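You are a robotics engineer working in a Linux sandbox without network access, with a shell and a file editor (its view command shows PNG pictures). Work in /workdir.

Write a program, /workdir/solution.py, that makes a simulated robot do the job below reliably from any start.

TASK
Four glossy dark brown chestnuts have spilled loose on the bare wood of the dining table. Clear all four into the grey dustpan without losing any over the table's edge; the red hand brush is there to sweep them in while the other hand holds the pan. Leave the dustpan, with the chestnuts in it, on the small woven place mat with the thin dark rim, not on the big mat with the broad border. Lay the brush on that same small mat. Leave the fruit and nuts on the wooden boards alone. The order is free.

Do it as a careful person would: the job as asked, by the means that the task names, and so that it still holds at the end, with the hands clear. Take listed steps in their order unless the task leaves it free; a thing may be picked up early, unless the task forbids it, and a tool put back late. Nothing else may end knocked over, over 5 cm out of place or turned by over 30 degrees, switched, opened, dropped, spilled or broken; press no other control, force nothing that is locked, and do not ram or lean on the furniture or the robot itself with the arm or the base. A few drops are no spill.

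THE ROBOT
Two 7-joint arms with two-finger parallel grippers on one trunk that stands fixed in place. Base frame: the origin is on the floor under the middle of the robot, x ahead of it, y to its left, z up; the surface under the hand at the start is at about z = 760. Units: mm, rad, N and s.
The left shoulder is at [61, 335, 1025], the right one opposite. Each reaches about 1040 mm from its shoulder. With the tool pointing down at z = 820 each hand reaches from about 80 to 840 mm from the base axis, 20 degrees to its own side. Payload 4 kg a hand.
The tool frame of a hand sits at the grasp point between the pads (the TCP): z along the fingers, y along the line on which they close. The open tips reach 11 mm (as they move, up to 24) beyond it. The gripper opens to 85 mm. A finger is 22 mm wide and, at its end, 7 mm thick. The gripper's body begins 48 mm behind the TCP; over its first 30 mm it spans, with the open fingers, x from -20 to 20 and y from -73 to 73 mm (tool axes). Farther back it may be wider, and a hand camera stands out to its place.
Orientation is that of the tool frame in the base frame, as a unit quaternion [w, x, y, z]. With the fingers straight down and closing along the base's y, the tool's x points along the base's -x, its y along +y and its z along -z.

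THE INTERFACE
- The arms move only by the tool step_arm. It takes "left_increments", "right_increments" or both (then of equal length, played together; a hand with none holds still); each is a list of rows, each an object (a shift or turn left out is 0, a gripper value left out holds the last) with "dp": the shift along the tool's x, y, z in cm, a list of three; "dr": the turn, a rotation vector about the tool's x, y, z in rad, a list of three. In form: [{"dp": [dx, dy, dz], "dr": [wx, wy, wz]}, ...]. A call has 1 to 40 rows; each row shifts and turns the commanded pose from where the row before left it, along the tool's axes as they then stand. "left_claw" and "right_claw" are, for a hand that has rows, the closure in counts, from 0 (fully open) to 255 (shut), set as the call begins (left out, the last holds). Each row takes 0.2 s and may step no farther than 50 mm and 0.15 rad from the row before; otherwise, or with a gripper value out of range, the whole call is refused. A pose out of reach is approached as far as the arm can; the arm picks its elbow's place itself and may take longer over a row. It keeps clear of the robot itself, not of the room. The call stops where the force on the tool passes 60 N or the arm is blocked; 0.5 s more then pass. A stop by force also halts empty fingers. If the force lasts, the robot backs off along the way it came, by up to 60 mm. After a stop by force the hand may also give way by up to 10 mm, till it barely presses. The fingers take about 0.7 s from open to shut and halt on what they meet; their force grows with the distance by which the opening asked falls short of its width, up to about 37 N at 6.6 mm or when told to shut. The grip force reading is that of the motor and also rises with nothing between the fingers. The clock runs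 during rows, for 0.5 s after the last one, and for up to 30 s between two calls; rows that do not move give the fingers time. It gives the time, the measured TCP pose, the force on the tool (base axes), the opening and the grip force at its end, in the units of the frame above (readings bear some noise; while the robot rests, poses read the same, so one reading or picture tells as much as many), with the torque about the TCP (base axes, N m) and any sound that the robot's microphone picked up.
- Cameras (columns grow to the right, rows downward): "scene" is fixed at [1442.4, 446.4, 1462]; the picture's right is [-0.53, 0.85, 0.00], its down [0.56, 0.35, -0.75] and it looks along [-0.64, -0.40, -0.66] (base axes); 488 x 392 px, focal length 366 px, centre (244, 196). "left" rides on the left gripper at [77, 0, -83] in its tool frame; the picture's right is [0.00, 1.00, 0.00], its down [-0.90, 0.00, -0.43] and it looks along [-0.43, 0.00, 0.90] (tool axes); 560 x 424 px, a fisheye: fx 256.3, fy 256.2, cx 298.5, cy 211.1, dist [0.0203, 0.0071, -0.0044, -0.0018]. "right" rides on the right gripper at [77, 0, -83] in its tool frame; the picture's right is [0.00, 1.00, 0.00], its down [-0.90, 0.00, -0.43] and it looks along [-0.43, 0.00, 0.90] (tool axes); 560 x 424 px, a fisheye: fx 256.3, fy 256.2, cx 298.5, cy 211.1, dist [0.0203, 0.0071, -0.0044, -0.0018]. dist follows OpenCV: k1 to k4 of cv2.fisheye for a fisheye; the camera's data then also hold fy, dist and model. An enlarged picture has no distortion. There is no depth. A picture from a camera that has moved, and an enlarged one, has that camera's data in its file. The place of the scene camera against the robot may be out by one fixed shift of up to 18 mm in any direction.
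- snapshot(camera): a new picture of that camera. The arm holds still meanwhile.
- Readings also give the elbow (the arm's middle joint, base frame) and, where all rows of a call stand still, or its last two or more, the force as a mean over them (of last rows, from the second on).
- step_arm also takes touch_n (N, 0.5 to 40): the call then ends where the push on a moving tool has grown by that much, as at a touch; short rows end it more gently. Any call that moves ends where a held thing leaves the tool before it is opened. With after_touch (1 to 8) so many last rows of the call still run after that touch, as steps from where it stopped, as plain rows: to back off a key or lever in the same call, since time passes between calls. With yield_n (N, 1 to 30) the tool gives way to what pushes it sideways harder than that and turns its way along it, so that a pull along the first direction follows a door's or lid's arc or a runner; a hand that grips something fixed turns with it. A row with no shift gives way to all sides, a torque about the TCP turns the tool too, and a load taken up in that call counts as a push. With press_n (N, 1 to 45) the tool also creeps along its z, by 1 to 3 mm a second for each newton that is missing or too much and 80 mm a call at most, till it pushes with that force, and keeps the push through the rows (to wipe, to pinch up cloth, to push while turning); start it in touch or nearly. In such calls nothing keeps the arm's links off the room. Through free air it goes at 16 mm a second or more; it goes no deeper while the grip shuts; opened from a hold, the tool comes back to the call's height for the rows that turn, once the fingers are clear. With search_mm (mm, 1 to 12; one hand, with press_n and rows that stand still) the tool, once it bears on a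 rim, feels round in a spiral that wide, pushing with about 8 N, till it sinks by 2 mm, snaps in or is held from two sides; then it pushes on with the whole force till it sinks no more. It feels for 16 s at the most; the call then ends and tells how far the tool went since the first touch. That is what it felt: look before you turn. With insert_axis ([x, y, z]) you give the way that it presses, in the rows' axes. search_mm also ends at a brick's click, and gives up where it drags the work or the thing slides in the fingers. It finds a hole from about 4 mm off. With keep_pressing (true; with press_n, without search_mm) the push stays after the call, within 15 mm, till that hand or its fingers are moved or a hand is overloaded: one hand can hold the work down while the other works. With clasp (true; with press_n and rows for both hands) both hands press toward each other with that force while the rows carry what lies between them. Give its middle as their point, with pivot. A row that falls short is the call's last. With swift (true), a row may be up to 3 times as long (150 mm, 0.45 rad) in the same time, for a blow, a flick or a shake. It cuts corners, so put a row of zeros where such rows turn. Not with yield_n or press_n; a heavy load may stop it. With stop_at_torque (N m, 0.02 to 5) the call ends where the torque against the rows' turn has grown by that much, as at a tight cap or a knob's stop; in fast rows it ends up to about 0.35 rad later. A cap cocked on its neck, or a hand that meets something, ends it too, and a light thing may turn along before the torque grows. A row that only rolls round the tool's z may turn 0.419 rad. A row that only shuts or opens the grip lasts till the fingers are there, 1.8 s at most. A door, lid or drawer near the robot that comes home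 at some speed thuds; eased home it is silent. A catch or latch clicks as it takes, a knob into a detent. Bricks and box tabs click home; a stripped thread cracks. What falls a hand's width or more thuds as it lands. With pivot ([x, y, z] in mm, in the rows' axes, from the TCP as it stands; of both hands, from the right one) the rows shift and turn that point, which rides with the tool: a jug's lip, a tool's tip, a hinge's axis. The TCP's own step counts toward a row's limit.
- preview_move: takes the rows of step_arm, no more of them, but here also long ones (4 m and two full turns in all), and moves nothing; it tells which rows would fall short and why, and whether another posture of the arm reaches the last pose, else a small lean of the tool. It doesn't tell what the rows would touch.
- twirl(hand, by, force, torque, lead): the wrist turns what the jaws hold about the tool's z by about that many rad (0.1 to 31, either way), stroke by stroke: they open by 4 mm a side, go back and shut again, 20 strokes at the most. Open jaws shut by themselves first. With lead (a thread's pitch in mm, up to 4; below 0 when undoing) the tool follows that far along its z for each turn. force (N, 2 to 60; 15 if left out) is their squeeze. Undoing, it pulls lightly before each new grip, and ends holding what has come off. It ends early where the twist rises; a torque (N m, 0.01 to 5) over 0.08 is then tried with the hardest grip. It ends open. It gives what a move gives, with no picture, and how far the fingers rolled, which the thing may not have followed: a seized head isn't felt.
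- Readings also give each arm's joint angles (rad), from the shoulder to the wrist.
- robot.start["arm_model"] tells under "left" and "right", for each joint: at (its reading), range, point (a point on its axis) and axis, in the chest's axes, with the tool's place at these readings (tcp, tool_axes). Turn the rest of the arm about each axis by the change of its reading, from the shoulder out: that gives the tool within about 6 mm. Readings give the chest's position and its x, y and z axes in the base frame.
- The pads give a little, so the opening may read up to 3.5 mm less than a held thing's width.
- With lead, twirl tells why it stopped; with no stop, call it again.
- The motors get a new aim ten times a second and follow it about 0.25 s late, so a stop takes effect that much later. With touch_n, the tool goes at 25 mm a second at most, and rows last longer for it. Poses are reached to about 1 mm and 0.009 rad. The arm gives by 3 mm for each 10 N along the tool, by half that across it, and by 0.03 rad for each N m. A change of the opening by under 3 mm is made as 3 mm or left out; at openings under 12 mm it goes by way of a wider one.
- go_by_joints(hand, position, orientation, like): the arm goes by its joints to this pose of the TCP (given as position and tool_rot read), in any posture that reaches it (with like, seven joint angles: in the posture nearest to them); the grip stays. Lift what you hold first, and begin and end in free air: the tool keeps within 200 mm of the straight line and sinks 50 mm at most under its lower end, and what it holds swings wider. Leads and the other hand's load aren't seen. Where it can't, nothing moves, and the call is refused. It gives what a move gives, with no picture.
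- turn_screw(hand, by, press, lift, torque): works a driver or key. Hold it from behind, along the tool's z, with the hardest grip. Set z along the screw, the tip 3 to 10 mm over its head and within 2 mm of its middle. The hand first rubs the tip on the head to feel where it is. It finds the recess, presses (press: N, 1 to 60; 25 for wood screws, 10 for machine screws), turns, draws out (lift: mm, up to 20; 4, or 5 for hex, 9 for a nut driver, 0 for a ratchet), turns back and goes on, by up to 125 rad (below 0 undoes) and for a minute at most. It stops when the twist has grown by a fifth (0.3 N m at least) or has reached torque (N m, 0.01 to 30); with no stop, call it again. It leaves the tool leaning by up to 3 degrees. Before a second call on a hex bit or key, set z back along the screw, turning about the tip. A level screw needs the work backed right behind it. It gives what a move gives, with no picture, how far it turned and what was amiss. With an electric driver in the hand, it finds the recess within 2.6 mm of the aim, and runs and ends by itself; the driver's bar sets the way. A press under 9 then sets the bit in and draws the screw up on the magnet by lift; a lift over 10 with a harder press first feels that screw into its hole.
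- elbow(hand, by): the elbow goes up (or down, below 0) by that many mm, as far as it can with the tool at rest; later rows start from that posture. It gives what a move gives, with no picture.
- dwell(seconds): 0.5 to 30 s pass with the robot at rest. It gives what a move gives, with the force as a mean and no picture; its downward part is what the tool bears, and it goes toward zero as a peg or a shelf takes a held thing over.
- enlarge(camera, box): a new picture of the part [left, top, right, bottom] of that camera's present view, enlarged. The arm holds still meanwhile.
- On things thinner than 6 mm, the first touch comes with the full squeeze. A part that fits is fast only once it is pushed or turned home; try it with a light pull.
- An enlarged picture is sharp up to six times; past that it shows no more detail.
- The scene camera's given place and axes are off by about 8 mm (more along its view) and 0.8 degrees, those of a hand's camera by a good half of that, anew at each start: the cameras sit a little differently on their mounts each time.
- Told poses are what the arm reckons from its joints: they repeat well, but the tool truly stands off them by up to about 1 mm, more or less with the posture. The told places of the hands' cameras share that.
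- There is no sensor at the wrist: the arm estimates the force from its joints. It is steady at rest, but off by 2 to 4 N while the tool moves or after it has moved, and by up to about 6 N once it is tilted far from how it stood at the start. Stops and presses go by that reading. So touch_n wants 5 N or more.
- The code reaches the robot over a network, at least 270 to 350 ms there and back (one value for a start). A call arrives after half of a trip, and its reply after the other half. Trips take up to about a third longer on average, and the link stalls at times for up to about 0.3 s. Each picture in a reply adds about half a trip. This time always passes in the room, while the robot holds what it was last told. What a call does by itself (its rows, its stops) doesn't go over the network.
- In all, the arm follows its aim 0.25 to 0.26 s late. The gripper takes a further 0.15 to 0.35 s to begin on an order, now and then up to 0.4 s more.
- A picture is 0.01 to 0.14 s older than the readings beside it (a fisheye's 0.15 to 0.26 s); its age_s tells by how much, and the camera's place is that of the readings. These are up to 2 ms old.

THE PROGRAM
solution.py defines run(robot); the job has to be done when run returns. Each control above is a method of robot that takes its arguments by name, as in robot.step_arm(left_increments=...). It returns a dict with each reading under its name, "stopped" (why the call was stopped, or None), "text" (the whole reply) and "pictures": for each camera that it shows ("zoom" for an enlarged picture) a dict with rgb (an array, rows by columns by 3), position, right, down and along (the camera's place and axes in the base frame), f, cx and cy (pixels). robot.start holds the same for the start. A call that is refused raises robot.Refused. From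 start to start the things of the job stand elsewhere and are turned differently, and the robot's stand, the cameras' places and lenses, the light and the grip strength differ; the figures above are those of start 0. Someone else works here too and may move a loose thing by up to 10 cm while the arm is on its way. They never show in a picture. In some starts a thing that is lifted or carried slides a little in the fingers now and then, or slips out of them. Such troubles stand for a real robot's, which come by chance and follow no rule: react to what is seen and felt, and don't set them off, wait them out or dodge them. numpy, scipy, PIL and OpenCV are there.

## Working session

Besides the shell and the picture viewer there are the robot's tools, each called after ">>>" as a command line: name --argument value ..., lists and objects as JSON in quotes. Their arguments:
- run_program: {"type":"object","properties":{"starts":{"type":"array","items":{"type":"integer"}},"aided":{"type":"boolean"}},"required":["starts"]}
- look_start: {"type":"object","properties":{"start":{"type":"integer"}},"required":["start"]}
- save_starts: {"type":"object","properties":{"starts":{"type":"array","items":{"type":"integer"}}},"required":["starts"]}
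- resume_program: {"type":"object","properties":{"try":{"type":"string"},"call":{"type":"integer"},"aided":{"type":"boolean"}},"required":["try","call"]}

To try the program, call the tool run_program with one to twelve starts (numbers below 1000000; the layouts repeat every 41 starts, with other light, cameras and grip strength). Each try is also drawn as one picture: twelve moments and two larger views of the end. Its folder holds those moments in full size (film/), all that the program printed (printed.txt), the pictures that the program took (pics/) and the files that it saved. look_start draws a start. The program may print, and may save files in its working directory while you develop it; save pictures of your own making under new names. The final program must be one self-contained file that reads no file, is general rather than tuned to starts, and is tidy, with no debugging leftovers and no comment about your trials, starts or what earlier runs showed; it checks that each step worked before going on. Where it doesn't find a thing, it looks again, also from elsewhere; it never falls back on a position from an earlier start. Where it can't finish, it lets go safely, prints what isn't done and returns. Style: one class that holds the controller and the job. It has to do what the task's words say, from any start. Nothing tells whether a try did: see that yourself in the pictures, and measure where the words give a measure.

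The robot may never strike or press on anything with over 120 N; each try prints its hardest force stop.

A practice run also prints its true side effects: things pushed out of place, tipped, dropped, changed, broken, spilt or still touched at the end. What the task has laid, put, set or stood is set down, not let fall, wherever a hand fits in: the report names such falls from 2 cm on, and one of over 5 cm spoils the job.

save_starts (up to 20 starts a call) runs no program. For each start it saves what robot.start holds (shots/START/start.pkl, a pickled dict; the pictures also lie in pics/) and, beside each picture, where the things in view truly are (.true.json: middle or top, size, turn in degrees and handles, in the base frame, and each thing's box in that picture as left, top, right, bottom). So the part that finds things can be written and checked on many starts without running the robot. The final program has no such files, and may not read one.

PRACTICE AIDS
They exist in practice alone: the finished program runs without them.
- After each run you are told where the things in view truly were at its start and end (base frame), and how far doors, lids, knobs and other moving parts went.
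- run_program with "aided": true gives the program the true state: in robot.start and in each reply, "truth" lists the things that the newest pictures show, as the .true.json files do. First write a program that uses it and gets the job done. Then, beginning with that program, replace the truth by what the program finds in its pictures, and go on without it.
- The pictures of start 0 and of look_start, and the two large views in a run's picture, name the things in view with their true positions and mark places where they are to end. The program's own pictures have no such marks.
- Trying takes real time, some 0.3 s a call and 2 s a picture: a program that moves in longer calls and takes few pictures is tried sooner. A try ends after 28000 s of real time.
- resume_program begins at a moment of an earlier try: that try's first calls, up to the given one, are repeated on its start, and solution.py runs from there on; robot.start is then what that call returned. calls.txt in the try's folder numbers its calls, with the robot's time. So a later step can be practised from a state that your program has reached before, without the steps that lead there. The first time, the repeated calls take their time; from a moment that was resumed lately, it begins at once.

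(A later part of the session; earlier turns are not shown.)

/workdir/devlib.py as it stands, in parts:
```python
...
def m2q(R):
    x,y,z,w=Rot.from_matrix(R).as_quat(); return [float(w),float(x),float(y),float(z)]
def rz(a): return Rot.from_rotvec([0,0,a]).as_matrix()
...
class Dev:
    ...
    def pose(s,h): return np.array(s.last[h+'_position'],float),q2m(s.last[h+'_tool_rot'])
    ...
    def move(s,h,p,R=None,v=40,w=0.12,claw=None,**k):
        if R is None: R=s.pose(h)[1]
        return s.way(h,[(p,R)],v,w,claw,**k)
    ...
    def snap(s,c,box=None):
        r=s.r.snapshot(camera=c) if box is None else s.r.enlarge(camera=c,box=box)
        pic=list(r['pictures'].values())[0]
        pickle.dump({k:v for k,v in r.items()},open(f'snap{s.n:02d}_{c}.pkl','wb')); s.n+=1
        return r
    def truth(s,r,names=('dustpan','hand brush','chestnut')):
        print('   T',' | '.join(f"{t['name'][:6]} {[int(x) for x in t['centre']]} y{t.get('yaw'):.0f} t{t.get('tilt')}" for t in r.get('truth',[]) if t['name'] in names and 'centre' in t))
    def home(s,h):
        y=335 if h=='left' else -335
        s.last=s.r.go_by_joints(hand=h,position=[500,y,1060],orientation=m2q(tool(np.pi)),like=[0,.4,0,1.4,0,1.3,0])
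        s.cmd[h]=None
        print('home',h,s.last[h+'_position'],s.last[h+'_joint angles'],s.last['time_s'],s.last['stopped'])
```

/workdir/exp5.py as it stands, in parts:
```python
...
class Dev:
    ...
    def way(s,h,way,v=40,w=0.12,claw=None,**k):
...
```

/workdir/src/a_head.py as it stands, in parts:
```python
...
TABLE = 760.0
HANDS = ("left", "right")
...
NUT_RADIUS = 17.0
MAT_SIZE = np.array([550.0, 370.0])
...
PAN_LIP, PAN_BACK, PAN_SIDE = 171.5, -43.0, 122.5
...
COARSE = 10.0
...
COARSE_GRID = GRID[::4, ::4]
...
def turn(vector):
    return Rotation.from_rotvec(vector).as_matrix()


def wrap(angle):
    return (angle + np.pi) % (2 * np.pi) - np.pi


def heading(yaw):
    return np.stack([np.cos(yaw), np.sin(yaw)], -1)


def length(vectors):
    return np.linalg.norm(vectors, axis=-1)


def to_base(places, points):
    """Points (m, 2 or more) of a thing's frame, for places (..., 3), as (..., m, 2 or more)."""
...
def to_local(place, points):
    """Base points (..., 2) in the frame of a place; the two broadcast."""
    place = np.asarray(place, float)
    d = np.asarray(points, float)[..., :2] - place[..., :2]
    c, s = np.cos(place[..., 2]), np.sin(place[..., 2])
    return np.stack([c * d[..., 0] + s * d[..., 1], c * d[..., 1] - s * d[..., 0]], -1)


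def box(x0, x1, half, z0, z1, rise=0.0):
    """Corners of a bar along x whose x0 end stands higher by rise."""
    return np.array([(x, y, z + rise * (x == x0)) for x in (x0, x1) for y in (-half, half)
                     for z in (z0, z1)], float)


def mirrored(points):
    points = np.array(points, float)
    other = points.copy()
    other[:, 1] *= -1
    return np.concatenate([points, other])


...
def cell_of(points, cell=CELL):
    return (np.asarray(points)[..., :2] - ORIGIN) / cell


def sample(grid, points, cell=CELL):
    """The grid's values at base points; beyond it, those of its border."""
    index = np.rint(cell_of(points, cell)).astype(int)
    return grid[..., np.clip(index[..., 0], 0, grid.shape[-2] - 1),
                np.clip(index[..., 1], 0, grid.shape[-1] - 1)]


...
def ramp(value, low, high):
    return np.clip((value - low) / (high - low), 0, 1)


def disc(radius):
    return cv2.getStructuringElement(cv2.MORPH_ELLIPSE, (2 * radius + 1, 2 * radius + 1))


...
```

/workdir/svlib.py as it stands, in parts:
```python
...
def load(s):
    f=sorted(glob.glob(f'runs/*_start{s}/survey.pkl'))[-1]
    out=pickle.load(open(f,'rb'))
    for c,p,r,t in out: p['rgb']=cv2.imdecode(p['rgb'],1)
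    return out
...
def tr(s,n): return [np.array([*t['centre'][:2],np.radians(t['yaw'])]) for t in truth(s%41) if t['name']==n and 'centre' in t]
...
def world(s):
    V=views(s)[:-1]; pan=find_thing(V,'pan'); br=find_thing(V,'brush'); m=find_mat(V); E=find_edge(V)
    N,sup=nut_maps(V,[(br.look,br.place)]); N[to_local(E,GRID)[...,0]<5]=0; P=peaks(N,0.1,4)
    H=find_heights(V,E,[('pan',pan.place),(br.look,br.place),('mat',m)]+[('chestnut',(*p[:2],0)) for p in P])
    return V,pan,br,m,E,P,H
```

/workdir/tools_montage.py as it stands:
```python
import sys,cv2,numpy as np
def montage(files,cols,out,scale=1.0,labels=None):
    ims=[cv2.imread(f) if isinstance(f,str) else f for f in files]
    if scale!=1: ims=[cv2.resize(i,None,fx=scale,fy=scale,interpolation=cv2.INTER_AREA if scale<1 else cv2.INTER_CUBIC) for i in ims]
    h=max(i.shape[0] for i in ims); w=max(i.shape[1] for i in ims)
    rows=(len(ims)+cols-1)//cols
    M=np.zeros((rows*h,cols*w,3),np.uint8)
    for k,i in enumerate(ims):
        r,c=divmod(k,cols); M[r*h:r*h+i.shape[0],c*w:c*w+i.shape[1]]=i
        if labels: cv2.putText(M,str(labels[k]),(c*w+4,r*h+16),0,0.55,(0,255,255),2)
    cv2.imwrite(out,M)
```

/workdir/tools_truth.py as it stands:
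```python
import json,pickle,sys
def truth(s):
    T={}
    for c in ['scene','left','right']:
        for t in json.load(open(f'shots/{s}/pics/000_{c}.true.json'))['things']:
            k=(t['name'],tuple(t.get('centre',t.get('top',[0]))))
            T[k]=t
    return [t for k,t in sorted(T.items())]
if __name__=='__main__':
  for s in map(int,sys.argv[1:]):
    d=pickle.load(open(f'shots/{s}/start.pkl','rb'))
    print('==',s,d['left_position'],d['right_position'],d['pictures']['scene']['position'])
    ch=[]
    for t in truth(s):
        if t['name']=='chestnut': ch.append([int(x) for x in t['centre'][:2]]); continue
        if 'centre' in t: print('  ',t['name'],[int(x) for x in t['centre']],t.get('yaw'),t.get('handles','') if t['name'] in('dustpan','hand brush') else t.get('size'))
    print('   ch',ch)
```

View /workdir/tmp/m1.png

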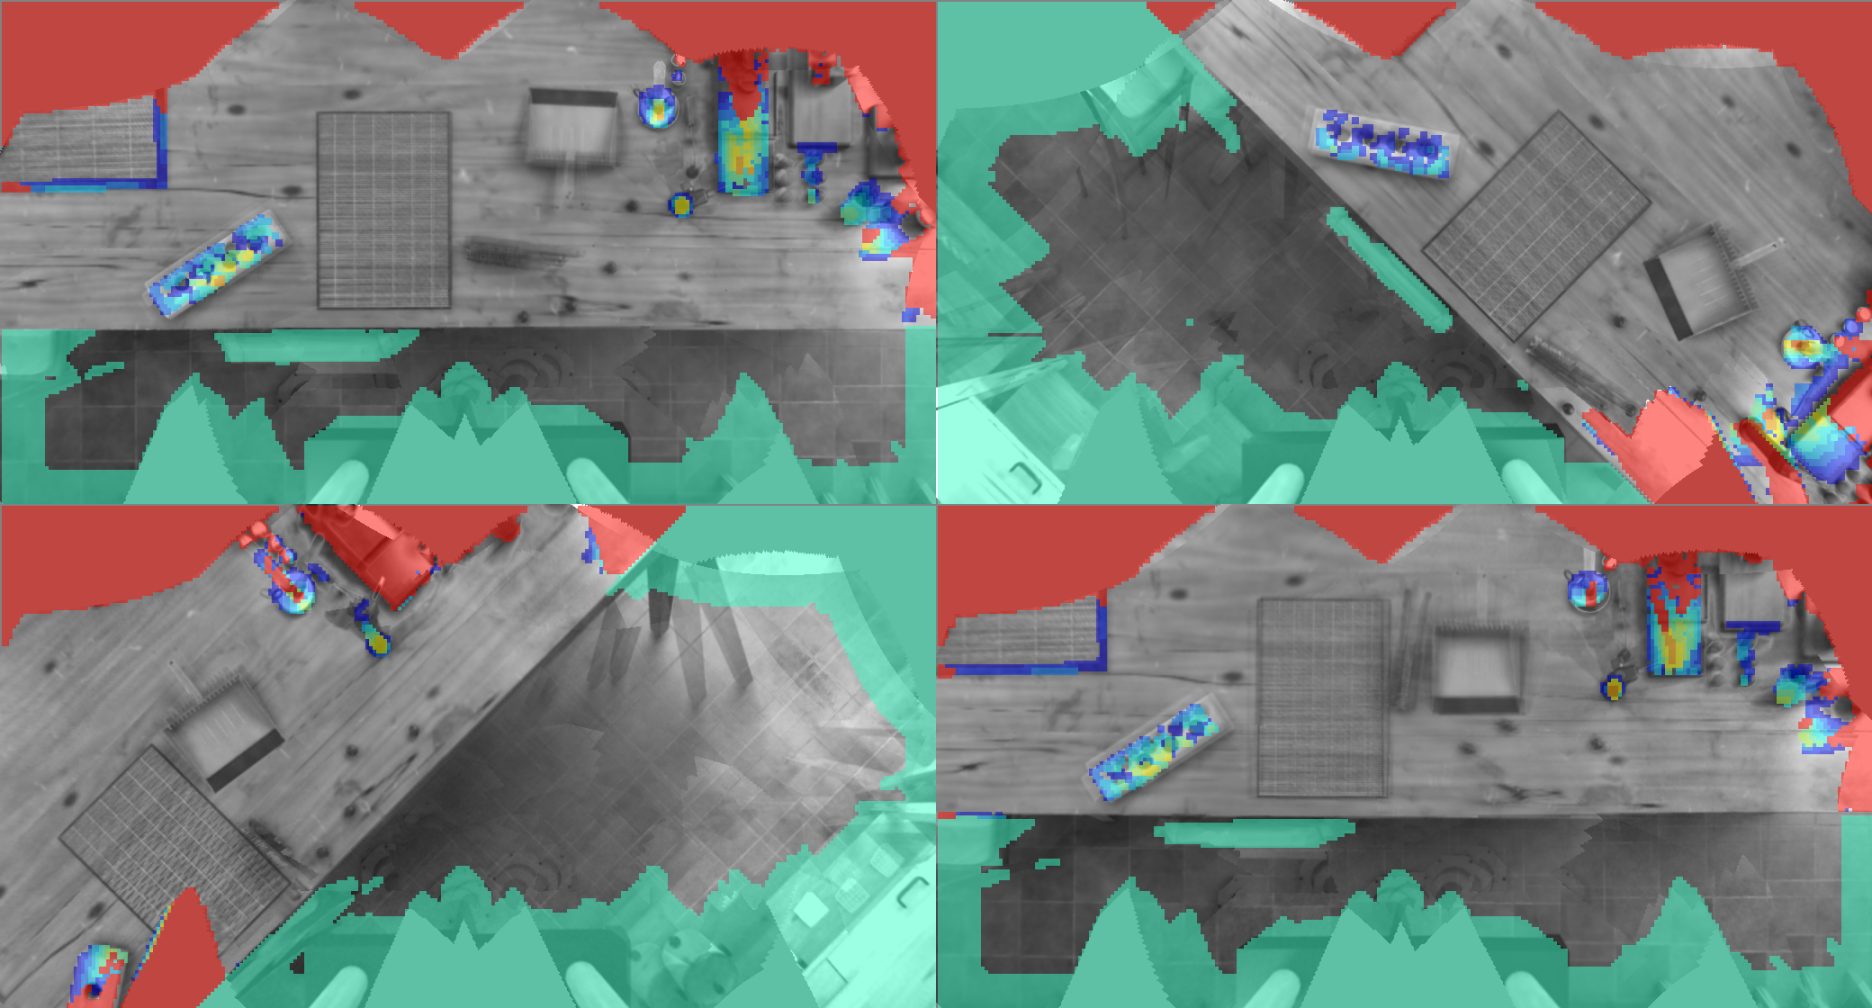

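```bash
cd /workdir; cat > src/c_plan.py <<'E'


# ---------------------------------------------------------------- planning

SHOULDER = {"left": np.array([60.0, 335.0, 1025.0]), "right": np.array([60.0, -335.0, 1025.0])}
UPPER_ARM, FOREARM, WRIST = 421.0, 314.0, 309.5
REACH = 728.0
SWING = 130.0          # mm of way that a turn of one rad counts for
REGRIP = 500.0         # mm of way that a change of grip counts for
HEAD = 60.0            # the middle of the bristles along the brush
BEHIND = 52.0          # how far behind a chestnut the brush comes down
DEEP = 95.0            # where in the pan a stroke ends


def string(start, end, radius):
    """Balls (x, y, z, radius) along a line."""
    count = int(length(np.subtract(end, start)) / (1.4 * radius)) + 2
    return np.column_stack([np.linspace(start, end, count), np.full(count, radius)])


BALLS = {
    "pan": np.concatenate([
        mirrored(string((160, 111, 8), (-32, 111, 44), 14)),
        string((-32, -90, 44), (-32, 90, 44), 14), string((160, -90, 0), (160, 90, 0), 14),
        mirrored(string((10, 50, 0), (115, 50, 0), 50)), string((-55, 0, 44), (-160, 0, 55), 13)]),
    "brush": np.concatenate([string((0, 0, 45), (122, 0, 45), 21),
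                             string((-30, 0, 60), (-130, 0, 66), 13)]),
}
CENTRE_OF_MASS = {"pan": np.array([[45.0, 0]]), "brush": np.array([[25.0, 0]])}


def upright(yaw, tilt):
    """Tool axes with the camera toward yaw and the fingers leaning that way by tilt."""
    c, s = np.cos(tilt), np.sin(tilt)
    return turn(np.multiply.outer(yaw, [0, 0, 1.0])) @ np.array([[c, 0, s], [0, -1, 0], [s, 0, -c]])


def make_grip(hand, name, point, yaw, tilt, width, cost):
    return SimpleNamespace(hand=hand, name=name, point=np.array(point, float), yaw=yaw, tilt=tilt,
                           width=width, cost=cost + 80 * tilt)


def make_grips(name):
    """The ways to take a thing: (grasp point, camera's side, tilts, width, cost)."""
    if name == "pan":
        ways = [((-85, 0, 44), 0, (0, 0.4, 0.75, 0.95), 22, 0),
                ((-100, 0, 47), np.pi, (0, 0.4), 22, 30)]
        for wall in (-121, 121):
            ways += [((20, wall, 34), np.pi, (0, 0.4, 0.75), 3, 100),
                     ((45, wall, 28), np.pi, (1.0,), 3, 200),
                     ((20, wall, 35), 0, (0, 0.4), 3, 120)]
    else:
        ways = [((-45, 0, 62), 0, (0, 0.3, 0.7), 22, 0), ((-45, 0, 62), np.pi, (0, 0.4), 22, 20),
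                ((30, 0, 56), np.pi, (0, 0.4, 0.8), 36, 30), ((60, 0, 56), 0, (0, 0.5), 36, 50),
                ((100, 0, 56), np.pi, (0.4, 0.8), 36, 150), ((-105, 0, 66), 0, (0.8,), 22, 300)]
    return [make_grip(hand, name, point, yaw, tilt, width, cost) for hand in HANDS
            for point, yaw, tilts, width, cost in ways for tilt in tilts]


GRIPS = {name: make_grips(name) for name in BALLS}
WORK_GRIP = {"pan": make_grip("left", "pan", (-85, 0, 44), 0, 0.75, 22, 0),
             "brush": make_grip("right", "brush", (-45, 0, 62), 0, 0.3, 22, 0)}


def tool_pose(grip, places, lift=0.0):
    places = np.asarray(places, float)
    position = to_base(places, grip.point[None])[..., 0, :] + [0, 0, TABLE + lift]
    return position, upright(places[..., 2] + grip.yaw, grip.tilt)


def dot(a, b):
    return (a * b).sum(-1)


def posture(hand, position, rotation):
    """The arm with its elbow up: wrist, elbow, the tool's roll, and the slack to its limits."""
    x, y, z = np.moveaxis(rotation, -1, 0)
    wrist = position - WRIST * z
    far = length(wrist - SHOULDER[hand])[..., None]
    along = (wrist - SHOULDER[hand]) / far
    side = np.cross([0, 0, 1.0], along)
    side /= length(side)[..., None] + 1e-9
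    out = np.minimum((UPPER_ARM ** 2 - FOREARM ** 2 + far ** 2) / (2 * far), UPPER_ARM)
    elbow = SHOULDER[hand] + out * along + np.sqrt(UPPER_ARM ** 2 - out ** 2) * np.cross(along, side)
    forearm = (wrist - elbow) / length(wrist - elbow)[..., None]
    hinge = np.cross(forearm, z)
    roll = np.arctan2(dot(hinge, x), -dot(hinge, y))
    slack = np.min([REACH - far[..., 0], far[..., 0] - 320, wrist[..., 0] - 90,
                    200 * (dot(hinge, side) - 0.12), 200 * (dot(forearm, z) + 0.33),
                    200 * (2.7 - np.abs(roll))], 0)
    return wrist, elbow, roll, slack


def arm_balls(hand, position, rotation, gap, elbow=None):
    """Balls (x, y, height above the table, radius) that stand for a hand and its arm."""
    wrist, elbow_up = posture(hand, position, rotation)[:2]
    elbow = elbow_up if elbow is None else elbow
    own = np.concatenate([
        mirrored([(0, gap / 2 + 3, 11, 12), (0, gap / 2 + 10, -20, 17), (0, 46, -58, 26)]),
        [(77, 0, -95, 30), (0, 0, -100, 45), (0, 0, -160, 48), (0, 0, -230, 48)]])
    centres = [position[..., None, :] + own[:, :3] @ np.swapaxes(rotation, -1, -2)]
    for start, end in ((wrist, elbow), (elbow, SHOULDER[hand])):
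        shares = np.arange(4)[:, None] / 4
        centres.append(start[..., None, :] + shares * (end - start)[..., None, :])
    centres = np.concatenate(centres, -2) - [0, 0, TABLE]
    radii = np.broadcast_to(np.append(own[:, 3], [55.0] * 8), centres.shape[:-1])
    return np.concatenate([centres, radii[..., None]], -1)


def obstacle_field(heights):
    """Distance to the other things, with a margin, in cells of (height, x, y)."""
    grown = np.maximum(cv2.dilate(heights, disc(2)), cv2.dilate(heights * (heights > 90), disc(3)))
    solid = COARSE * np.arange(34)[:, None, None] < grown + COARSE * (grown > 0)
    field = np.full((76,) + heights.shape, 120, np.float32)
    field[:34] = np.minimum(COARSE * ndimage.distance_transform_edt(~solid) - COARSE / 2, 120)
    return field


def voxel_of(points):
    return np.concatenate([points[..., 2:3] / COARSE, cell_of(points, COARSE)], -1)


def make_space(scene, balls):
    """The room that is left beside the other things, these balls and the chestnuts."""
    field = scene.field.copy()

    def add(ball):
        middle, reach = voxel_of(ball), ball[3] / COARSE + 8
        window = tuple(slice(int(np.clip(m - reach, 0, n)), int(np.clip(m + reach + 1, 0, n)))
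                       for m, n in zip(middle, field.shape))
        apart = np.sqrt(sum((axis - m) ** 2 for axis, m in zip(np.ogrid[window], middle)))
        np.minimum(field[window], COARSE * apart - ball[3] - 6, out=field[window])

    for ball in balls:
        add(ball)
    flat = field[:10].min(0)
    nut_gap = np.full(flat.shape, 200.0)
    for nut in scene.nuts:
        add(np.array([*nut, 0, 14]))
        nut_gap = np.minimum(nut_gap, length(COARSE_GRID - nut) - NUT_RADIUS)
    return SimpleNamespace(field=field, flat=flat, nut_gap=nut_gap, edge=scene.edge, mat=scene.mat)


def on_table(space, points):
    return to_local(space.edge, points)[..., 0]


def on_mat(space, points):
    return (MAT_SIZE / 2 - np.abs(to_local(space.mat, points))).min(-1)


def thing_room(space, name, places):
    """How far a thing keeps from obstacles and from tipping off the table, and from chestnuts."""
    balls = to_base(places, BALLS[name])
    flat, nuts = (sample(np.stack([space.flat, space.nut_gap]), balls, COARSE) - balls[..., 3]).min(-1)
    return np.minimum(flat, on_table(space, to_base(places, CENTRE_OF_MASS[name]))[..., 0] - 20), nuts


def arm_room(space, grip, places):
    """The least slack of the arm in its limits and beside obstacles."""
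    position, rotation = tool_pose(grip, places)
    slack = posture(grip.hand, position, rotation)[3]
    able = slack > -30
    balls = arm_balls(grip.hand, position[able], rotation[able], grip.width + 30)
    index = np.clip(np.rint(voxel_of(balls)).astype(int), 0, np.array(space.field.shape) - 1)
    clear = (space.field[tuple(np.moveaxis(index, -1, 0))] - balls[..., 3]).min(-1)
    slack[able] = np.minimum(slack[able], clear)
    return slack


def rest_room(space, name, places):
    """How well a thing can be left at places: on the table, level and clear of chestnuts."""
    balls = to_base(places, BALLS[name])
    room = np.minimum((on_table(space, balls) - balls[..., 3]).min(-1),
                      thing_room(space, name, places)[1] - 12)
    if name == "brush":
        inside = on_mat(space, to_base(places, box(-14, 136, 19, 0, 0)))
        room = np.minimum(room, np.maximum(inside.min(-1), -inside.max(-1)) - 5)
    return room


def toll(slack, comfort):
    return np.where(slack > 0, 3 * ramp(slack, comfort, 0) ** 2, np.inf)


def way_between(a, b):
    return np.hypot(length(a[..., :2] - b[..., :2]), SWING * wrap(a[..., 2] - b[..., 2]))


def excused(slack, places, start_slack, start):
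    """A thing that already lies in a tight spot may leave it."""
    return slack + max(4 - start_slack, 0) * ramp(way_between(places, start), 130, 50)


def thing_toll(space, name, places, start):
    room, nuts = thing_room(space, name, places)
    room = excused(room, places, thing_room(space, name, start)[0], start)
    return 1 + toll(room, 35) + 3 * ramp(nuts, 20, 5)


def arm_toll(space, grip, places, start, held):
    slack = arm_room(space, grip, places)
    if held:
        slack = excused(slack, places, arm_room(space, grip, start[None])[0], start)
    return toll(slack, 25)


def line(a, b, step=8.0):
    """Places from a to b, turning the short way."""
    change = np.append(b[:2] - a[:2], wrap(b[2] - a[2]))
    return a + np.linspace(0, 1, int(way_between(a, b) / step) + 2)[:, None] * change


def line_cost(space, grip, a, b, start):
    places = line(a, b)
    tolls = thing_toll(space, grip.name, places, start) + arm_toll(space, grip, places, start, True)
    return tolls.mean() * max(way_between(a, b), 1e-3)


def straighten(space, grip, path):
    """Cut the corners of a path wherever that costs no more."""
    steps = [min(line_cost(space, grip, a, b, path[0]), 8 * way_between(a, b))
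             for a, b in zip(path, path[1:])]
    kept = [0]
    while kept[-1] < len(path) - 1:
        first = kept[-1]
        kept.append(next((last for last in range(len(path) - 1, first + 1, -1)
                          if line_cost(space, grip, path[first], path[last], path[0])
                          <= 1.05 * sum(steps[first:last])), first + 1))
    return path[kept]


def lattice(space):
    places = np.stack(np.meshgrid(np.arange(100, 1200, 25.0), np.arange(-1150, 1151, 25.0),
                                  np.arange(24) * np.pi / 12), -1).reshape(-1, 3)
    return places[(on_table(space, places) > 0) & (length(places[:, :2]) < 1180)]


def plan_moves(space, name, start, held, grips, ends, end_cost, most_legs=4):
    """The cheapest legs (grip, path) that take a thing to an end, setting it down between them.

    held is the grip that it is in, if any. ends are places to try beside the lattice, and
    end_cost(grip, places, is_end) is the cost of stopping there. None if there is no way.
    """
    nodes = np.concatenate([[start], np.reshape(ends, (-1, 3)), lattice(space)])
    base = thing_toll(space, name, nodes, start)
    usable = np.isfinite(base)
    is_end = (np.arange(len(nodes)) <= len(ends))[usable]
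    is_end[0] = False
    nodes, base = nodes[usable], base[usable]
    count = len(nodes)
    tree = cKDTree(np.column_stack([nodes[:, :2], SWING * heading(nodes[:, 2])]))
    a, b = tree.query_pairs(44, output_type="ndarray").T
    span = way_between(nodes[a], nodes[b]) + 0.01
    rest = REGRIP + 40 * toll(rest_room(space, name, nodes), 25)
    grips = list(grips) + ([held] if held else [])
    tolls = [arm_toll(space, grip, nodes, start, grip is held) for grip in grips]

    arrival = np.where(np.arange(count) == 0, 0.0, np.inf)
    stages, best = [], (np.inf, 0, 0, 0)
    for leg in range(most_legs):
        costs, parents = np.full((len(grips), count), np.inf), {}
        for number, (grip, extra) in enumerate(zip(grips, tolls)):
            entry = arrival + (0 if grip is held else grip.cost + 120 * extra)
            sources = np.flatnonzero(np.isfinite(entry))
            if not len(sources) or (held and (grip is held) != (leg == 0)):
                continue
            weight = span * (base[a] + extra[a] + base[b] + extra[b]) / 2
            ok = np.isfinite(weight)
            graph = sparse.csr_matrix(
                (np.concatenate([weight[ok], weight[ok], entry[sources] + 1]),
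                 (np.concatenate([a[ok], b[ok], np.full(len(sources), count)]),
                  np.concatenate([b[ok], a[ok], sources]))), (count + 1, count + 1))
            reached, parents[number] = dijkstra(graph, indices=count, return_predecessors=True)
            costs[number] = reached[:count]
            total = costs[number] + end_cost(grip, nodes, is_end)
            best = min(best, (total.min(), leg, number, total.argmin()))
        costs += 60 * np.array(tolls)
        stages.append((parents, costs.argmin(0)))
        arrival = costs.min(0) + rest
        if held and leg == 0:
            arrival[0] = REGRIP
        if best[0] <= arrival.min():
            break
    if not np.isfinite(best[0]):
        return None

    _, leg, number, node = best
    legs = []
    while True:
        path = [node]
        while stages[leg][0][number][path[-1]] != count:
            path.append(stages[leg][0][number][path[-1]])
        legs.insert(0, (grips[number], straighten(space, grips[number], nodes[path[::-1]])))
        if leg == 0:
            return legs
        leg, node = leg - 1, path[-1]
        number = stages[leg][1][node]


def plan_carry(space, grip, start, end):
    """A path for a held thing to one place; None if there is no way."""
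    if line_cost(space, grip, start, end, start) < 2.2 * way_between(start, end) + 100:
        return np.array([start, end])
    legs = plan_moves(space, grip.name, start, grip, [], [end],
                      lambda _, places, is_end: np.where(is_end, 0, np.inf), 1)
    return legs and legs[0][1]


def in_frame(frames, x, y, yaw):
    """Places given in the frames of other places; all broadcast."""
    frames = np.asarray(frames, float)
    c, s = np.cos(frames[..., 2]), np.sin(frames[..., 2])
    return np.stack(np.broadcast_arrays(frames[..., 0] + c * x - s * y,
                                        frames[..., 1] + s * x + c * y, frames[..., 2] + yaw), -1)


def stroke_costs(space, nuts, grip, frames, first, last, across, side):
    """Strokes of the brush along the -x of frames, from first to last, its head at across.

    Gives the brush's places on each stroke, their cost and how many chestnuts they take along.
    """
    along = first[:, None] + (last - first)[:, None] * np.linspace(0, 1, 7)
    places = in_frame(frames[:, None], along, (across - side * HEAD)[:, None],
                      side[:, None] * np.pi / 2)
    room, nut_room = thing_room(space, "brush", places)
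    slack = arm_room(space, grip, places.reshape(-1, 3)).reshape(room.shape)
    cost = 60 * (toll(room.min(1), 30) + toll(slack.min(1), 25) + toll(nut_room[:, 0] - 5, 10))
    x, y = np.moveaxis(to_local(frames[:, None], nuts), -1, 0)
    met = (x < first[:, None]) & (x > last[:, None] - 40) & (np.abs(y - across[:, None]) < 102)
    taken = met & (np.abs(y - across[:, None]) < 52)
    inland = on_table(space, nuts)
    ends = on_table(space, in_frame(frames[:, None], last[:, None] - 30, y, 0))
    cost += np.where(met, 80 * toll(ends - np.minimum(inland - 3, 60), 60), 0).sum(1)
    cost += np.where(met & ~taken, np.where(inland < 70, 1500, 300), 0).sum(1)
    return places, cost + 0.5 * (first - last), taken


def plan_sweeps(space, nuts, pan, grips):
    """Ways to sweep a chestnut into the pan, best first, as (cost, pan's place, stroke, taken)."""
    index, yaw, gap, offset = (axis.ravel() for axis in np.meshgrid(
        np.arange(len(nuts)), np.arange(24) * np.pi / 12, [55, 110, 180, 260], [-30, 0, 30]))
    pans = in_frame(np.column_stack([nuts[index], yaw]), -PAN_LIP - gap, offset, 0)
    pans, index = np.concatenate([[pan] * len(nuts), pans]), np.append(np.arange(len(nuts)), index)
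    moved = np.arange(len(pans)) >= len(nuts)

    room, nut_room = thing_room(space, "pan", pans)
    cost = np.where(moved, 350 + 0.5 * way_between(pans, pan) + 60 * (
        toll(room, 30) + toll(nut_room - 8, 15) + toll(arm_room(space, grips["pan"], pans), 25)), 0)
    lip = to_base(pans, [(PAN_LIP, -65), (PAN_LIP, 65)])
    cost += 60 * toll(on_table(space, lip).min(-1) + 5, 40)
    front = to_base(pans, [(x, y) for x in (PAN_LIP, 120, 70) for y in (-PAN_SIDE, 0, PAN_SIDE)])
    cost += 250 * ((on_mat(space, front).max(-1) > -5) & (on_mat(space, lip).min(-1) < 5))
    x, y = to_local(pans, nuts[index]).T
    fit = np.isfinite(cost) & (np.abs(y) < 56) & (x > DEEP)
    pans, cost, x, y = (np.repeat(v[fit], 2, 0) for v in (pans, cost, x, y))
    side = np.resize([1.0, -1.0], len(x))
    across = np.clip(y - np.clip(y, -30, 30), -14, 14)
    strokes, extra, taken = stroke_costs(space, nuts, grips["brush"], pans, x + BEHIND,
                                         np.full(len(x), DEEP), across, side)
    one, other = (arm_balls(grip.hand, *tool_pose(grip, places), grip.width) for grip, places in
                  ((grips["pan"], pans), (grips["brush"], strokes[:, -1])))
    apart = (length(one[:, :, None, :3] - other[:, None, :, :3])
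             - one[:, :, None, 3] - other[:, None, :, 3]).min((1, 2), initial=np.inf)
    cost += extra + 60 * toll(apart - 30, 40) + 2 * np.abs(y) - 350 * taken.sum(1)
    return [(cost[k], pans[k], strokes[k], taken[k]) for k in np.argsort(cost)
            if np.isfinite(cost[k])]
E
cat > pllib.py <<'E'
import sys,time,pickle,os
from svlib import *
exec(open('src/a_head.py').read()+open('src/b_vision.py').read()+open('src/c_plan.py').read())
if not os.path.exists('tmp/H7.pkl'):
    V,pan,br,m,E,P,H=world(7); pickle.dump((H,tr(7,'bamboo place mat')[0]),open('tmp/H7.pkl','wb'))
H7,M7=pickle.load(open('tmp/H7.pkl','rb'))
def scene_of(s):
    M=tr(s,'bamboo place mat')[0]
    loc=to_local(M,COARSE_GRID); src=to_base(M7,loc.reshape(-1,2)).reshape(loc.shape)
    H=sample(H7,src,COARSE); mat=M-[0,0,np.pi/2]
    e=to_local(mat,COARSE_GRID)
    H=np.where((e[...,0]<-325)&((e[...,0]<-430)|(e[...,1]<-20)),0,H)
    H[(COARSE_GRID[...,0]<230)&(np.abs(COARSE_GRID[...,1])<470)]=110
    H=np.float32(H)
    sc=SimpleNamespace(heights=H,field=obstacle_field(H),mat=mat,edge=in_frame(mat,-325,0,0),nuts=np.array(tr(s,'chestnut'))[:,:2])
    return sc,{'pan':tr(s,'dustpan')[0],'brush':tr(s,'hand brush')[0]}
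def px(p,k=2.0): 
    p=np.asarray(p); return np.int32(np.stack([(1100-p[...,1])/k,(1300-p[...,0])/k],-1))
def canvas(sc):
    X,Y=np.meshgrid(np.arange(1300,100,-2.),np.arange(1100,-1100,-2.),indexing='ij'); G=np.stack([X,Y],-1)
    im=np.full(X.shape+(3,),255,np.uint8); im[to_local(sc.edge,G)[...,0]>0]=(190,220,240); im[on_mat(sc,G)>0]=(150,180,190)
    im[sample(sc.field[0],G,COARSE)<0]=(200,200,200); im[sample(sc.heights,G,COARSE)>0]=(120,120,120)
    for n in sc.nuts: cv2.circle(im,tuple(map(int,px(n))),8,(20,40,110),-1)
    return im
OUT={'pan':[(171,122),(-43,122),(-43,11),(-171,11),(-171,-11),(-43,-11),(-43,-122),(171,-122)],'brush':[(142,18),(-24,18),(-24,10),(-141,10),(-141,-10),(-24,-10),(-24,-18),(142,-18)]}
def thing(im,name,place,col,w=1,grip=None):
    cv2.polylines(im,[px(to_base(place,OUT[name]))],True,col,w)
    if grip is not None:
        p,R=tool_pose(grip,place); wr=p-309*R[:,2]; c=(0,160,0) if grip.hand=='left' else (200,0,200)
        cv2.polylines(im,[px(np.array([p,wr,SHOULDER[grip.hand]]))],False,c,1); cv2.circle(im,tuple(map(int,px(p))),4,c,-1)
def gs(g): return f"{g.hand[0]}{tuple(int(x) for x in g.point[:2])}{'+' if g.yaw==0 else '-'}{g.tilt}"
def ps(p): return f"({p[0]:.0f},{p[1]:.0f},{np.degrees(wrap(p[2])):.0f})"
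E
cat > t.py <<'E'
from pllib import *
for s in range(41):
    sc,P=scene_of(s); o=f'{s:2d}'
    for name,other in (('pan','brush'),('brush','pan')):
        t0=time.time(); sp=make_space(sc,to_base(P[other],BALLS[other])); W=WORK_GRIP[name]
        legs=plan_moves(sp,name,P[name],None,GRIPS[name]+[W],[],lambda g,pl,e:0 if g is W else np.inf)
        o+=f' | {name}{ps(P[name])} '+('NONE' if legs is None else ' '.join(f'{gs(g)}[{len(p)}]{ps(p[-1])}' for g,p in legs[:-1]))+f' {time.time()-t0:.1f}s'
        if legs: P[name]=legs[-1][1][-1]
    sp=make_space(sc,[]); t0=time.time(); S=plan_sweeps(sp,sc.nuts,P['pan'],WORK_GRIP)
    o+=f' | sweeps {[sum(x[3][i] for x in S) for i in range(len(sc.nuts))]}'.replace('np.int64','')
    print(o,flush=True)
E
python3 t.py
```

```text
 0 | pan(942,-245,-169) r(20, -121)-0.75[3](875,-225,-105) r(20, -121)-0[3](825,-250,-60) 0.8s | brush(771,-20,-180) l(30, 0)-0.4[2](650,100,105) 0.6s | sweeps [(2), (2), (0), (0)]
 1 | pan(995,-205,-171) r(20, -121)-0.75[3](875,-225,-90) r(20, -121)-0[3](850,-250,-45) 0.6s | brush(776,30,-167) l(30, 0)-0.4[4](625,50,120) 0.6s | sweeps [(0), (0), (1), (12)]
 2 | pan(878,-213,11) r(-85, 0)+0.4[2](875,-200,-15) 0.8s | brush(655,19,2)  0.6s | sweeps [(5), (2), (0), (2)]
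 3 | pan(844,-306,-93) r(20, -121)-0[2](800,-300,-60) 0.7s | brush(771,-20,-180) l(30, 0)-0.4[2](675,125,90) 0.7s | sweeps [(0), (0), (2), (1)]
 4 | pan(1011,-268,173) r(20, 121)-0.75[2](925,-300,-165) r(20, -121)-0.4[2](800,-250,-60) 0.7s | brush(749,-6,177) l(-45, 0)-0.4[2](675,100,90) 0.5s | sweeps [(0), (0), (2), (2)]
 5 | pan(938,-210,-180) r(20, 121)-0.75[4](925,-325,-165) r(20, -121)-0.4[3](875,-325,-90) r(20, -121)+0.4[2](875,-225,-45) 0.9s | brush(878,-30,176) r(30, 0)-0.8[2](600,25,135) 0.7s | sweeps [(3), (8), (15), (15)]
 6 | pan(974,-238,162) r(20, 121)-0.75[2](900,-225,-150) r(20, -121)-0.4[3](800,-225,-60) 0.8s | brush(655,-10,173) l(30, 0)-0[3](650,100,105) 0.7s | sweeps [(1), (13), (14), (3)]
 7 | pan(975,-286,-2) r(-85, 0)+0.4[2](900,-175,-15) 0.6s | brush(676,-135,82)  0.6s | sweeps [(1), (3), (3), (6)]
 8 | pan(988,-210,-180) r(20, 121)-0.75[4](925,-325,-165) r(20, -121)-0.4[3](775,-300,-60) 0.8s | brush(863,-18,-168) l(30, 0)-0.8[4](700,100,75) 0.6s | sweeps [(0), (8), (12), (0)]
 9 | pan(1013,-184,-179) r(20, 121)-0.75[3](825,-300,-150) r(20, -121)-0[2](850,-200,-60) 0.8s | brush(687,-3,-178) l(30, 0)-0[3](650,100,105) 0.7s | sweeps [(0), (0), (6), (10)]
10 | pan(985,-277,176) r(20, 121)-0.75[2](975,-275,-180) r(20, -121)-0.75[3](875,-275,-90) r(20, -121)+0.4[3](850,-250,-45) 0.8s | brush(771,-20,-180) r(30, 0)-0.4[2](600,-25,-90) 0.7s | sweeps [(0), (0), (10), (21)]
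11 | pan(988,-210,-180) r(20, 121)-0.75[5](750,50,120) l(20, 121)-0[2](775,175,60) 0.9s | brush(965,-8,173) r(100, 0)-0.8[6](600,-125,105) 0.7s | sweeps [(1), (17), (0), (4)]
12 | pan(938,-210,-180) r(20, -121)-0.75[3](875,-200,-90) r(20, -121)-0[2](850,-175,-60) 0.9s | brush(640,5,3)  0.6s | sweeps [(0), (12), (3), (0)]
13 | pan(995,-157,97) NONE 0.7s | brush(584,1,155)  0.6s | sweeps [(0), (7), (12), (0)]
14 | pan(992,-207,166) r(20, 121)-0.75[5](650,225,-105) 0.9s | brush(725,-144,91)  0.6s | sweeps [(1), (3), (0), (1)]
15 | pan(875,-244,-2) r(-85, 0)+0.4[2](850,-225,-15) 0.7s | brush(673,-30,-8)  0.6s | sweeps [(0), (2), (18), (0)]
16 | pan(938,-210,-180) r(20, 121)-0.75[4](950,-275,-165) r(20, -121)-0.75[3](875,-250,-90) r(20, -121)-0[2](850,-225,-60) 0.8s | brush(771,-20,-180) r(-45, 0)-0.4[2](575,0,-90) 0.7s | sweeps [(1), (7), (1), (17)]
17 | pan(629,-876,114) r(20, 121)-0.4[5](625,-375,-90) 0.7s | brush(373,-470,57)  0.4s | sweeps [0, 0, 0, 0]
18 | pan(980,-245,-179) r(20, -121)-0.75[3](775,-250,-75) 0.8s | brush(672,1,-172) l(30, 0)-0[3](600,25,135) 0.7s | sweeps [(0), (2), (3), (11)]
19 | pan(779,-798,120) r(20, 121)-0.4[4](775,-325,75) r(-85, 0)+0[2](775,-225,0) 0.7s | brush(541,-516,-165)  0.5s | sweeps [0, 0, 0, 0]
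20 | pan(992,-216,85) NONE 0.7s | brush(590,-21,2)  0.6s | sweeps [(3), (8), (0), (4)]
21 | pan(881,-281,-176) r(20, -121)-0.4[3](775,-325,-60) 0.8s | brush(750,-47,5)  0.6s | sweeps [0, 0, 0, 0]
22 | pan(805,699,-144) l(20, -121)-0.4[2](725,650,-45) 0.7s | brush(420,508,48) NONE 0.7s | sweeps [0, 0, 0, 0]
23 | pan(913,-331,91) NONE 0.6s | brush(821,-20,-180) l(30, 0)-0.4[2](675,100,90) 0.6s | sweeps [(3), (0), (0), (9)]
24 | pan(683,-892,125) r(20, -121)-0.75[8](750,-275,-75) 0.8s | brush(575,-452,131)  0.5s | sweeps [0, 0, 0, 0]
25 | pan(946,-257,-175) r(20, -121)-0.75[3](775,-250,-75) 0.7s | brush(771,-20,-180) r(-45, 0)-0.4[2](575,-25,-90) 0.6s | sweeps [(6), (0), (0), (4)]
26 | pan(828,-315,86) r(20, 121)+0.4[2](775,-300,-15) 0.7s | brush(771,-20,-180) l(30, 0)-0.4[3](625,-100,135) 0.6s | sweeps [(0), (0), (2), (1)]
27 | pan(972,-238,168) r(20, 121)-0.75[2](925,-250,-165) r(20, -121)-0.4[5](800,-300,-60) 0.8s | brush(703,-12,165) r(30, 0)-0[2](625,0,120) 0.5s | sweeps [(6), (17), (0), (19)]
28 | pan(937,-228,-166) r(20, -121)-0.75[4](725,200,-90) 0.7s | brush(682,-149,90)  0.5s | sweeps [(0), (4), (0), (0)]
29 | pan(938,-210,-180) r(20, 121)-0.75[2](900,-225,-150) r(20, -121)-0.4[4](800,-250,-60) 0.7s | brush(726,-28,2)  0.5s | sweeps [(0), (5), (10), (3)]
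30 | pan(938,-160,-180) r(20, 121)-0.75[3](650,-275,-105) r(-100, 0)-0.4[2](650,-325,-75) 0.7s | brush(758,18,4)  0.5s | sweeps [(0), (14), (10), (1)]
31 | pan(1013,-195,-178) r(20, 121)-0.75[3](975,-275,-180) r(20, -121)-0.75[4](650,-375,-75) 0.8s | brush(771,-20,-180) l(30, 0)-0.4[2](650,100,105) 0.6s | sweeps [(8), (11), (9), (7)]
32 | pan(884,-260,86) r(20, 121)+0.4[4](800,-275,-15) 0.5s | brush(821,-20,-180) r(30, 0)-0.4[2](625,-25,-75) 0.5s | sweeps [(0), (1), (9), (2)]
33 | pan(906,-176,-180) r(20, 121)-0.4[2](850,-200,-165) r(20, -121)-0.4[3](800,-200,-75) 0.7s | brush(761,10,-178) l(-45, 0)-0.4[3](625,100,105) 0.6s | sweeps [(0), (1), (1), (0)]
34 | pan(872,-245,12) r(-85, 0)+0.4[2](825,-250,-15) 0.6s | brush(780,-27,-12)  0.5s | sweeps [(4), (2), (8), (2)]
35 | pan(975,-211,-12) r(-85, 0)+0.75[2](900,-200,-30) 0.7s | brush(704,5,-179) l(-45, 0)-0.4[2](550,25,-90) 0.7s | sweeps [(0), (4), (5), (0)]
36 | pan(934,-179,-178) r(20, -121)-0.75[3](825,-150,-75) 0.6s | brush(702,58,175) l(30, 0)-0[5](650,150,90) 0.5s | sweeps [(1), (1), (1), (7)]
37 | pan(999,-222,164) r(20, 121)-0.75[2](875,-350,90) r(20, 121)+0.4[3](825,-200,0) 0.8s | brush(792,22,-179) l(30, 0)-0.4[2](650,100,105) 0.6s | sweeps [(2), (3), (0), (0)]
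38 | pan(938,-210,-180) r(20, 121)-0.75[2](750,-250,-120) r(-100, 0)-0.4[2](700,-250,-90) 0.7s | brush(798,-21,177) l(30, 0)-0.4[2](650,100,105) 0.5s | sweeps [(0), (0), (0), (2)]
39 | pan(965,-234,-174) r(20, 121)-0.75[2](950,-275,-180) r(20, -121)-0.75[3](900,-275,-105) r(20, -121)-0[2](825,-250,-45) 0.8s | brush(807,-46,-176) r(30, 0)-0.4[3](600,-75,-105) 0.6s | sweeps [(3), (7), (2), (0)]
40 | pan(1045,-58,-176) r(45, 121)-1.0[4](875,200,165) l(20, 121)-0.4[2](775,200,60) 0.7s | brush(603,-15,-5)  0.5s | sweeps [(0), (4), (0), (10)]
```

```bash
cd /workdir; cat > t.py <<'E'
from pllib import *
for s in (21,17,22):
    sc,P=scene_of(s); sp=make_space(sc,[]); G=WORK_GRIP
    print(s,sc.nuts.tolist())
    for n in sc.nuts[:4]:
        yaw=np.arange(24)*np.pi/12-np.pi
        pans=in_frame(np.column_stack([np.tile(n,(24,1)),yaw]),-PAN_LIP-55,0,0)
        f=lambda v:' '.join(f'{x:4.0f}' for x in np.clip(v,-99,99)[3:20])
        print('yaw  ',' '.join(f'{x:4.0f}' for x in np.degrees(yaw)[3:20]))
        r,nr=thing_room(sp,'pan',pans); print('room ',f(r)); print('nuts ',f(nr))
        print('reach',f(posture('left',*tool_pose(G['pan'],pans))[3]))
        for side in (1,-1):
            b=in_frame(pans,PAN_LIP+55+52,-side*HEAD,side*np.pi/2); e=in_frame(pans,DEEP,-side*HEAD,side*np.pi/2)
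            print(f'b{side:2d}  ',f(np.minimum(posture('right',*tool_pose(G['brush'],b))[3],posture('right',*tool_pose(G['brush'],e))[3])))
            print(f'arm  ',f(np.minimum(arm_room(sp,G['brush'],b),arm_room(sp,G['brush'],e))))
        break
E
python3 t.py
```

```text
21 [[516.0, -83.0], [546.0, -370.0], [546.0, -289.0], [630.0, -292.0]]
yaw   -135 -120 -105  -90  -75  -60  -45  -30  -15    0   15   30   45   60   75   90  105
room    70   31  -19  -19  -36  -80  -99  -99  -99  -99  -99  -99  -99  -80  -36   11   58
nuts    31   32   34   32   34   33   32   34   34   35   35   35   22  -13  -25  -41  -51
reach  -99   10   71   34  -39  -99  -99  -99  -79  -96  -79  -26  -64  -99  -99  -99  -99
b 1     87   73   43   17    4    8   -2  -20  -11   22   72   75   44   12  -20  -54  -87
arm     41   24   30   17    4    8   -2  -20  -11   22   65   65   44   12  -20  -54  -87
b-1      4  -20  -33  -34  -68  -71  -85  -49  -15   17   49   80   64   16  -14  -19   -0
arm      4  -20  -33  -34  -68  -71  -85  -49  -15   17   30   20   20   16  -14  -19   -0
17 [[262.0, -636.0], [265.0, -457.0], [300.0, -827.0], [505.0, -605.0]]
yaw   -135 -120 -105  -90  -75  -60  -45  -30  -15    0   15   30   45   60   75   90  105
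room    -5  -19  -45  -55  -55  -55  -55  -55  -27    2   40   61    9  -19  -18   -8   -9
nuts   -17  -30  -61  -20  -61  -20  -11   17   33   31   33   33   17  -19  -33  -42  -24
reach  -99   33   18  -50  -69  -89  -99  -99  -99  -99  -99  -99  -99  -99  -99  -99  -99
b 1    -99  -99  -99  -99  -76  -64  -60  -40  -40  -66  -84  -65  -83  -55  -28   -2   22
arm    -99  -99  -99  -99  -76  -64  -60  -40  -40  -66  -84  -65  -83  -55  -28   -2   22
b-1    -70  -80  -53  -29   -6   12  -46  -99  -99  -99  -99  -99  -99  -99  -98  -54  -31
arm    -70  -80  -53  -29   -6   -2  -46  -99  -99  -99  -99  -99  -99  -99  -98  -54  -31
22 [[431.0, 397.0], [544.0, 323.0], [710.0, 317.0], [764.0, 146.0]]
yaw   -135 -120 -105  -90  -75  -60  -45  -30  -15    0   15   30   45   60   75   90  105
room    70   70   70   51   31   -9  -33  -55  -60  -98  -99  -99  -99  -99  -99  -98  -60
nuts    19   29   35   32   35   30   36   38   31   40   32   38   34   34    2  -23  -26
reach  -99  -87  -57   15   11   -1  -28  -99  -99  -99  -99  -99  -69  -29   -5    8   17
b 1    -99  -99  -99  -99  -99  -37   22   74   76   39   -7  -59  -99  -99  -99  -99  -99
arm    -99  -99  -99  -99  -99  -37  -22  -22  -22  -21   -7  -59  -99  -99  -99  -99  -99
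b-1    -99  -99  -99  -99  -99  -99  -99  -99  -99  -99  -99  -99  -99  -99  -99  -81  -28
arm    -99  -99  -99  -99  -99  -99  -99  -99  -99  -99  -99  -99  -99  -99  -99  -81  -28
```

```bash
cd /workdir; cat devlib.py > solution.py; cat >> solution.py <<'E'

def upright(yaw, tilt):
    c, s = np.cos(tilt), np.sin(tilt)
    return rz(yaw) @ np.array([[c, 0, s], [0, -1, 0], [s, 0, -c]])
def model(hand,p,R):
    S=np.array([60,335 if hand=='left' else -335,1025.]); x,y,z=R.T
    w=p-309.5*z; far=np.linalg.norm(w-S); al=(w-S)/far; side=np.cross([0,0,1.],al); side/=np.linalg.norm(side)
    out=min((421**2-314**2+far**2)/(2*far),421); up=np.cross(al,side); e=S+out*al+np.sqrt(421**2-out**2)*up
    f=(w-e)/np.linalg.norm(w-e); h=np.cross(f,z)
    return far,np.arctan2(h@np.cross(f,side),h@side),np.arccos(f@z),np.arctan2(h@x,-h@y),S,al,side,up
def run(robot):
    d=Dev(robot)
    d.home('left'); d.home('right')
    t=d.last['time_s']
    d.last=robot.go_by_joints(hand='right',position=[300,-800,1100],orientation=m2q(upright(-1.1,.2)),like=[1.1,.4,0,1.4,0,1.3,0]); print(d.last['right_joint angles'],d.last['time_s']-t)
    h='left'
    for x,y,yaw,tilt in [(750,100,-30,.75),(750,100,-60,.75),(700,150,-90,.75),(600,200,-120,.75),(520,220,-90,.75),(435,217,-75,.75),(450,200,-45,.75),(480,100,-30,.75),(480,0,-15,.75),(480,0,-45,.75),(480,0,-75,.75),(400,-200,-100,.75),(400,-400,-100,.75),(550,-100,-60,.75),(600,100,0,.75),(600,100,45,.75),(600,100,90,.75),(600,100,90,.3),(400,250,90,.3),(330,335,90,.3),(330,335,0,.3),(330,335,-90,.3),(330,335,-140,.3),(500,335,-140,.3),(600,335,0,.3)]:
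        p=np.array([x,y,905.]); R=upright(np.radians(yaw),tilt)
        rows=d.rows(h,[(p,R)],v=30,w=.1); t=d.last['time_s']
        pv=robot.preview_move(left_increments=rows)['text']
        d.last=robot.step_arm(left_increments=rows); q,Q=d.pose(h); e=np.linalg.norm(q-p); er=np.linalg.norm(Rot.from_matrix(Q.T@R).as_rotvec())
        d.cmd[h]=(p,R) if e<6 and er<.05 else None
        far,j5,j6,j7,S,al,side,up=model(h,p,R); el=np.array(d.last[h+'_elbow'])-S
        print((x,y,yaw,tilt),f'e{e:.0f} {er:.2f} model {far:.0f} {j5:.1f} {j6:.1f} {j7:.1f} sw {np.arctan2(el@side,el@up):.2f}',np.round(d.last[h+'_joint angles'],1),f"dt{d.last['time_s']-t-.2*len(rows):.1f}",'' if 'every row' in pv else pv[:150],d.last['stopped'] or '')
    d.last=robot.go_by_joints(hand='left',position=[300,800,1100],orientation=m2q(upright(1.1,.2)),like=[-1.1,.4,0,1.4,0,1.3,0]); print(d.last['left_joint angles'])
    # back wall
    pan=np.array([995,-157.]); a=np.radians(97); pt=rz(a)@np.array([-43,65,0])+[*pan,760+38]; R=upright(a-np.pi/2,.75); h='right'
    t=d.last['time_s']
    d.last=robot.go_by_joints(hand=h,position=(pt-R[:,2]*110+[0,0,100]).tolist(),orientation=m2q(R),like=[0,.8,0,1,0,.8,0]); print(d.last['right_joint angles'],d.last['time_s']-t); d.cmd[h]=None
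    d.move(h,pt-R[:,2]*110+[0,0,40],R,claw=130); d.snap(h)
    d.move(h,pt+[0,0,50],R); d.move(h,pt,R,touch_n=8); d.grip(h,255); d.truth(d.snap(h))
    d.move(h,pt+[0,0,20],R,v=10); d.truth(d.snap(h)); d.snap('scene',[100,100,400,340])
    R2=rz(-.6)@R; p2=pt+[-60,0,20]
    d.move(h,p2,R2,v=15,w=.06); d.truth(d.snap(h))
    d.move(h,p2-[0,0,26],R2,v=2,touch_n=6); d.truth(d.snap(h)); d.grip(h,130); d.truth(d.snap(h)); d.move(h,p2+[0,0,100],R2)
E
cp solution.py exp6.py
```

```text
(no output)
```

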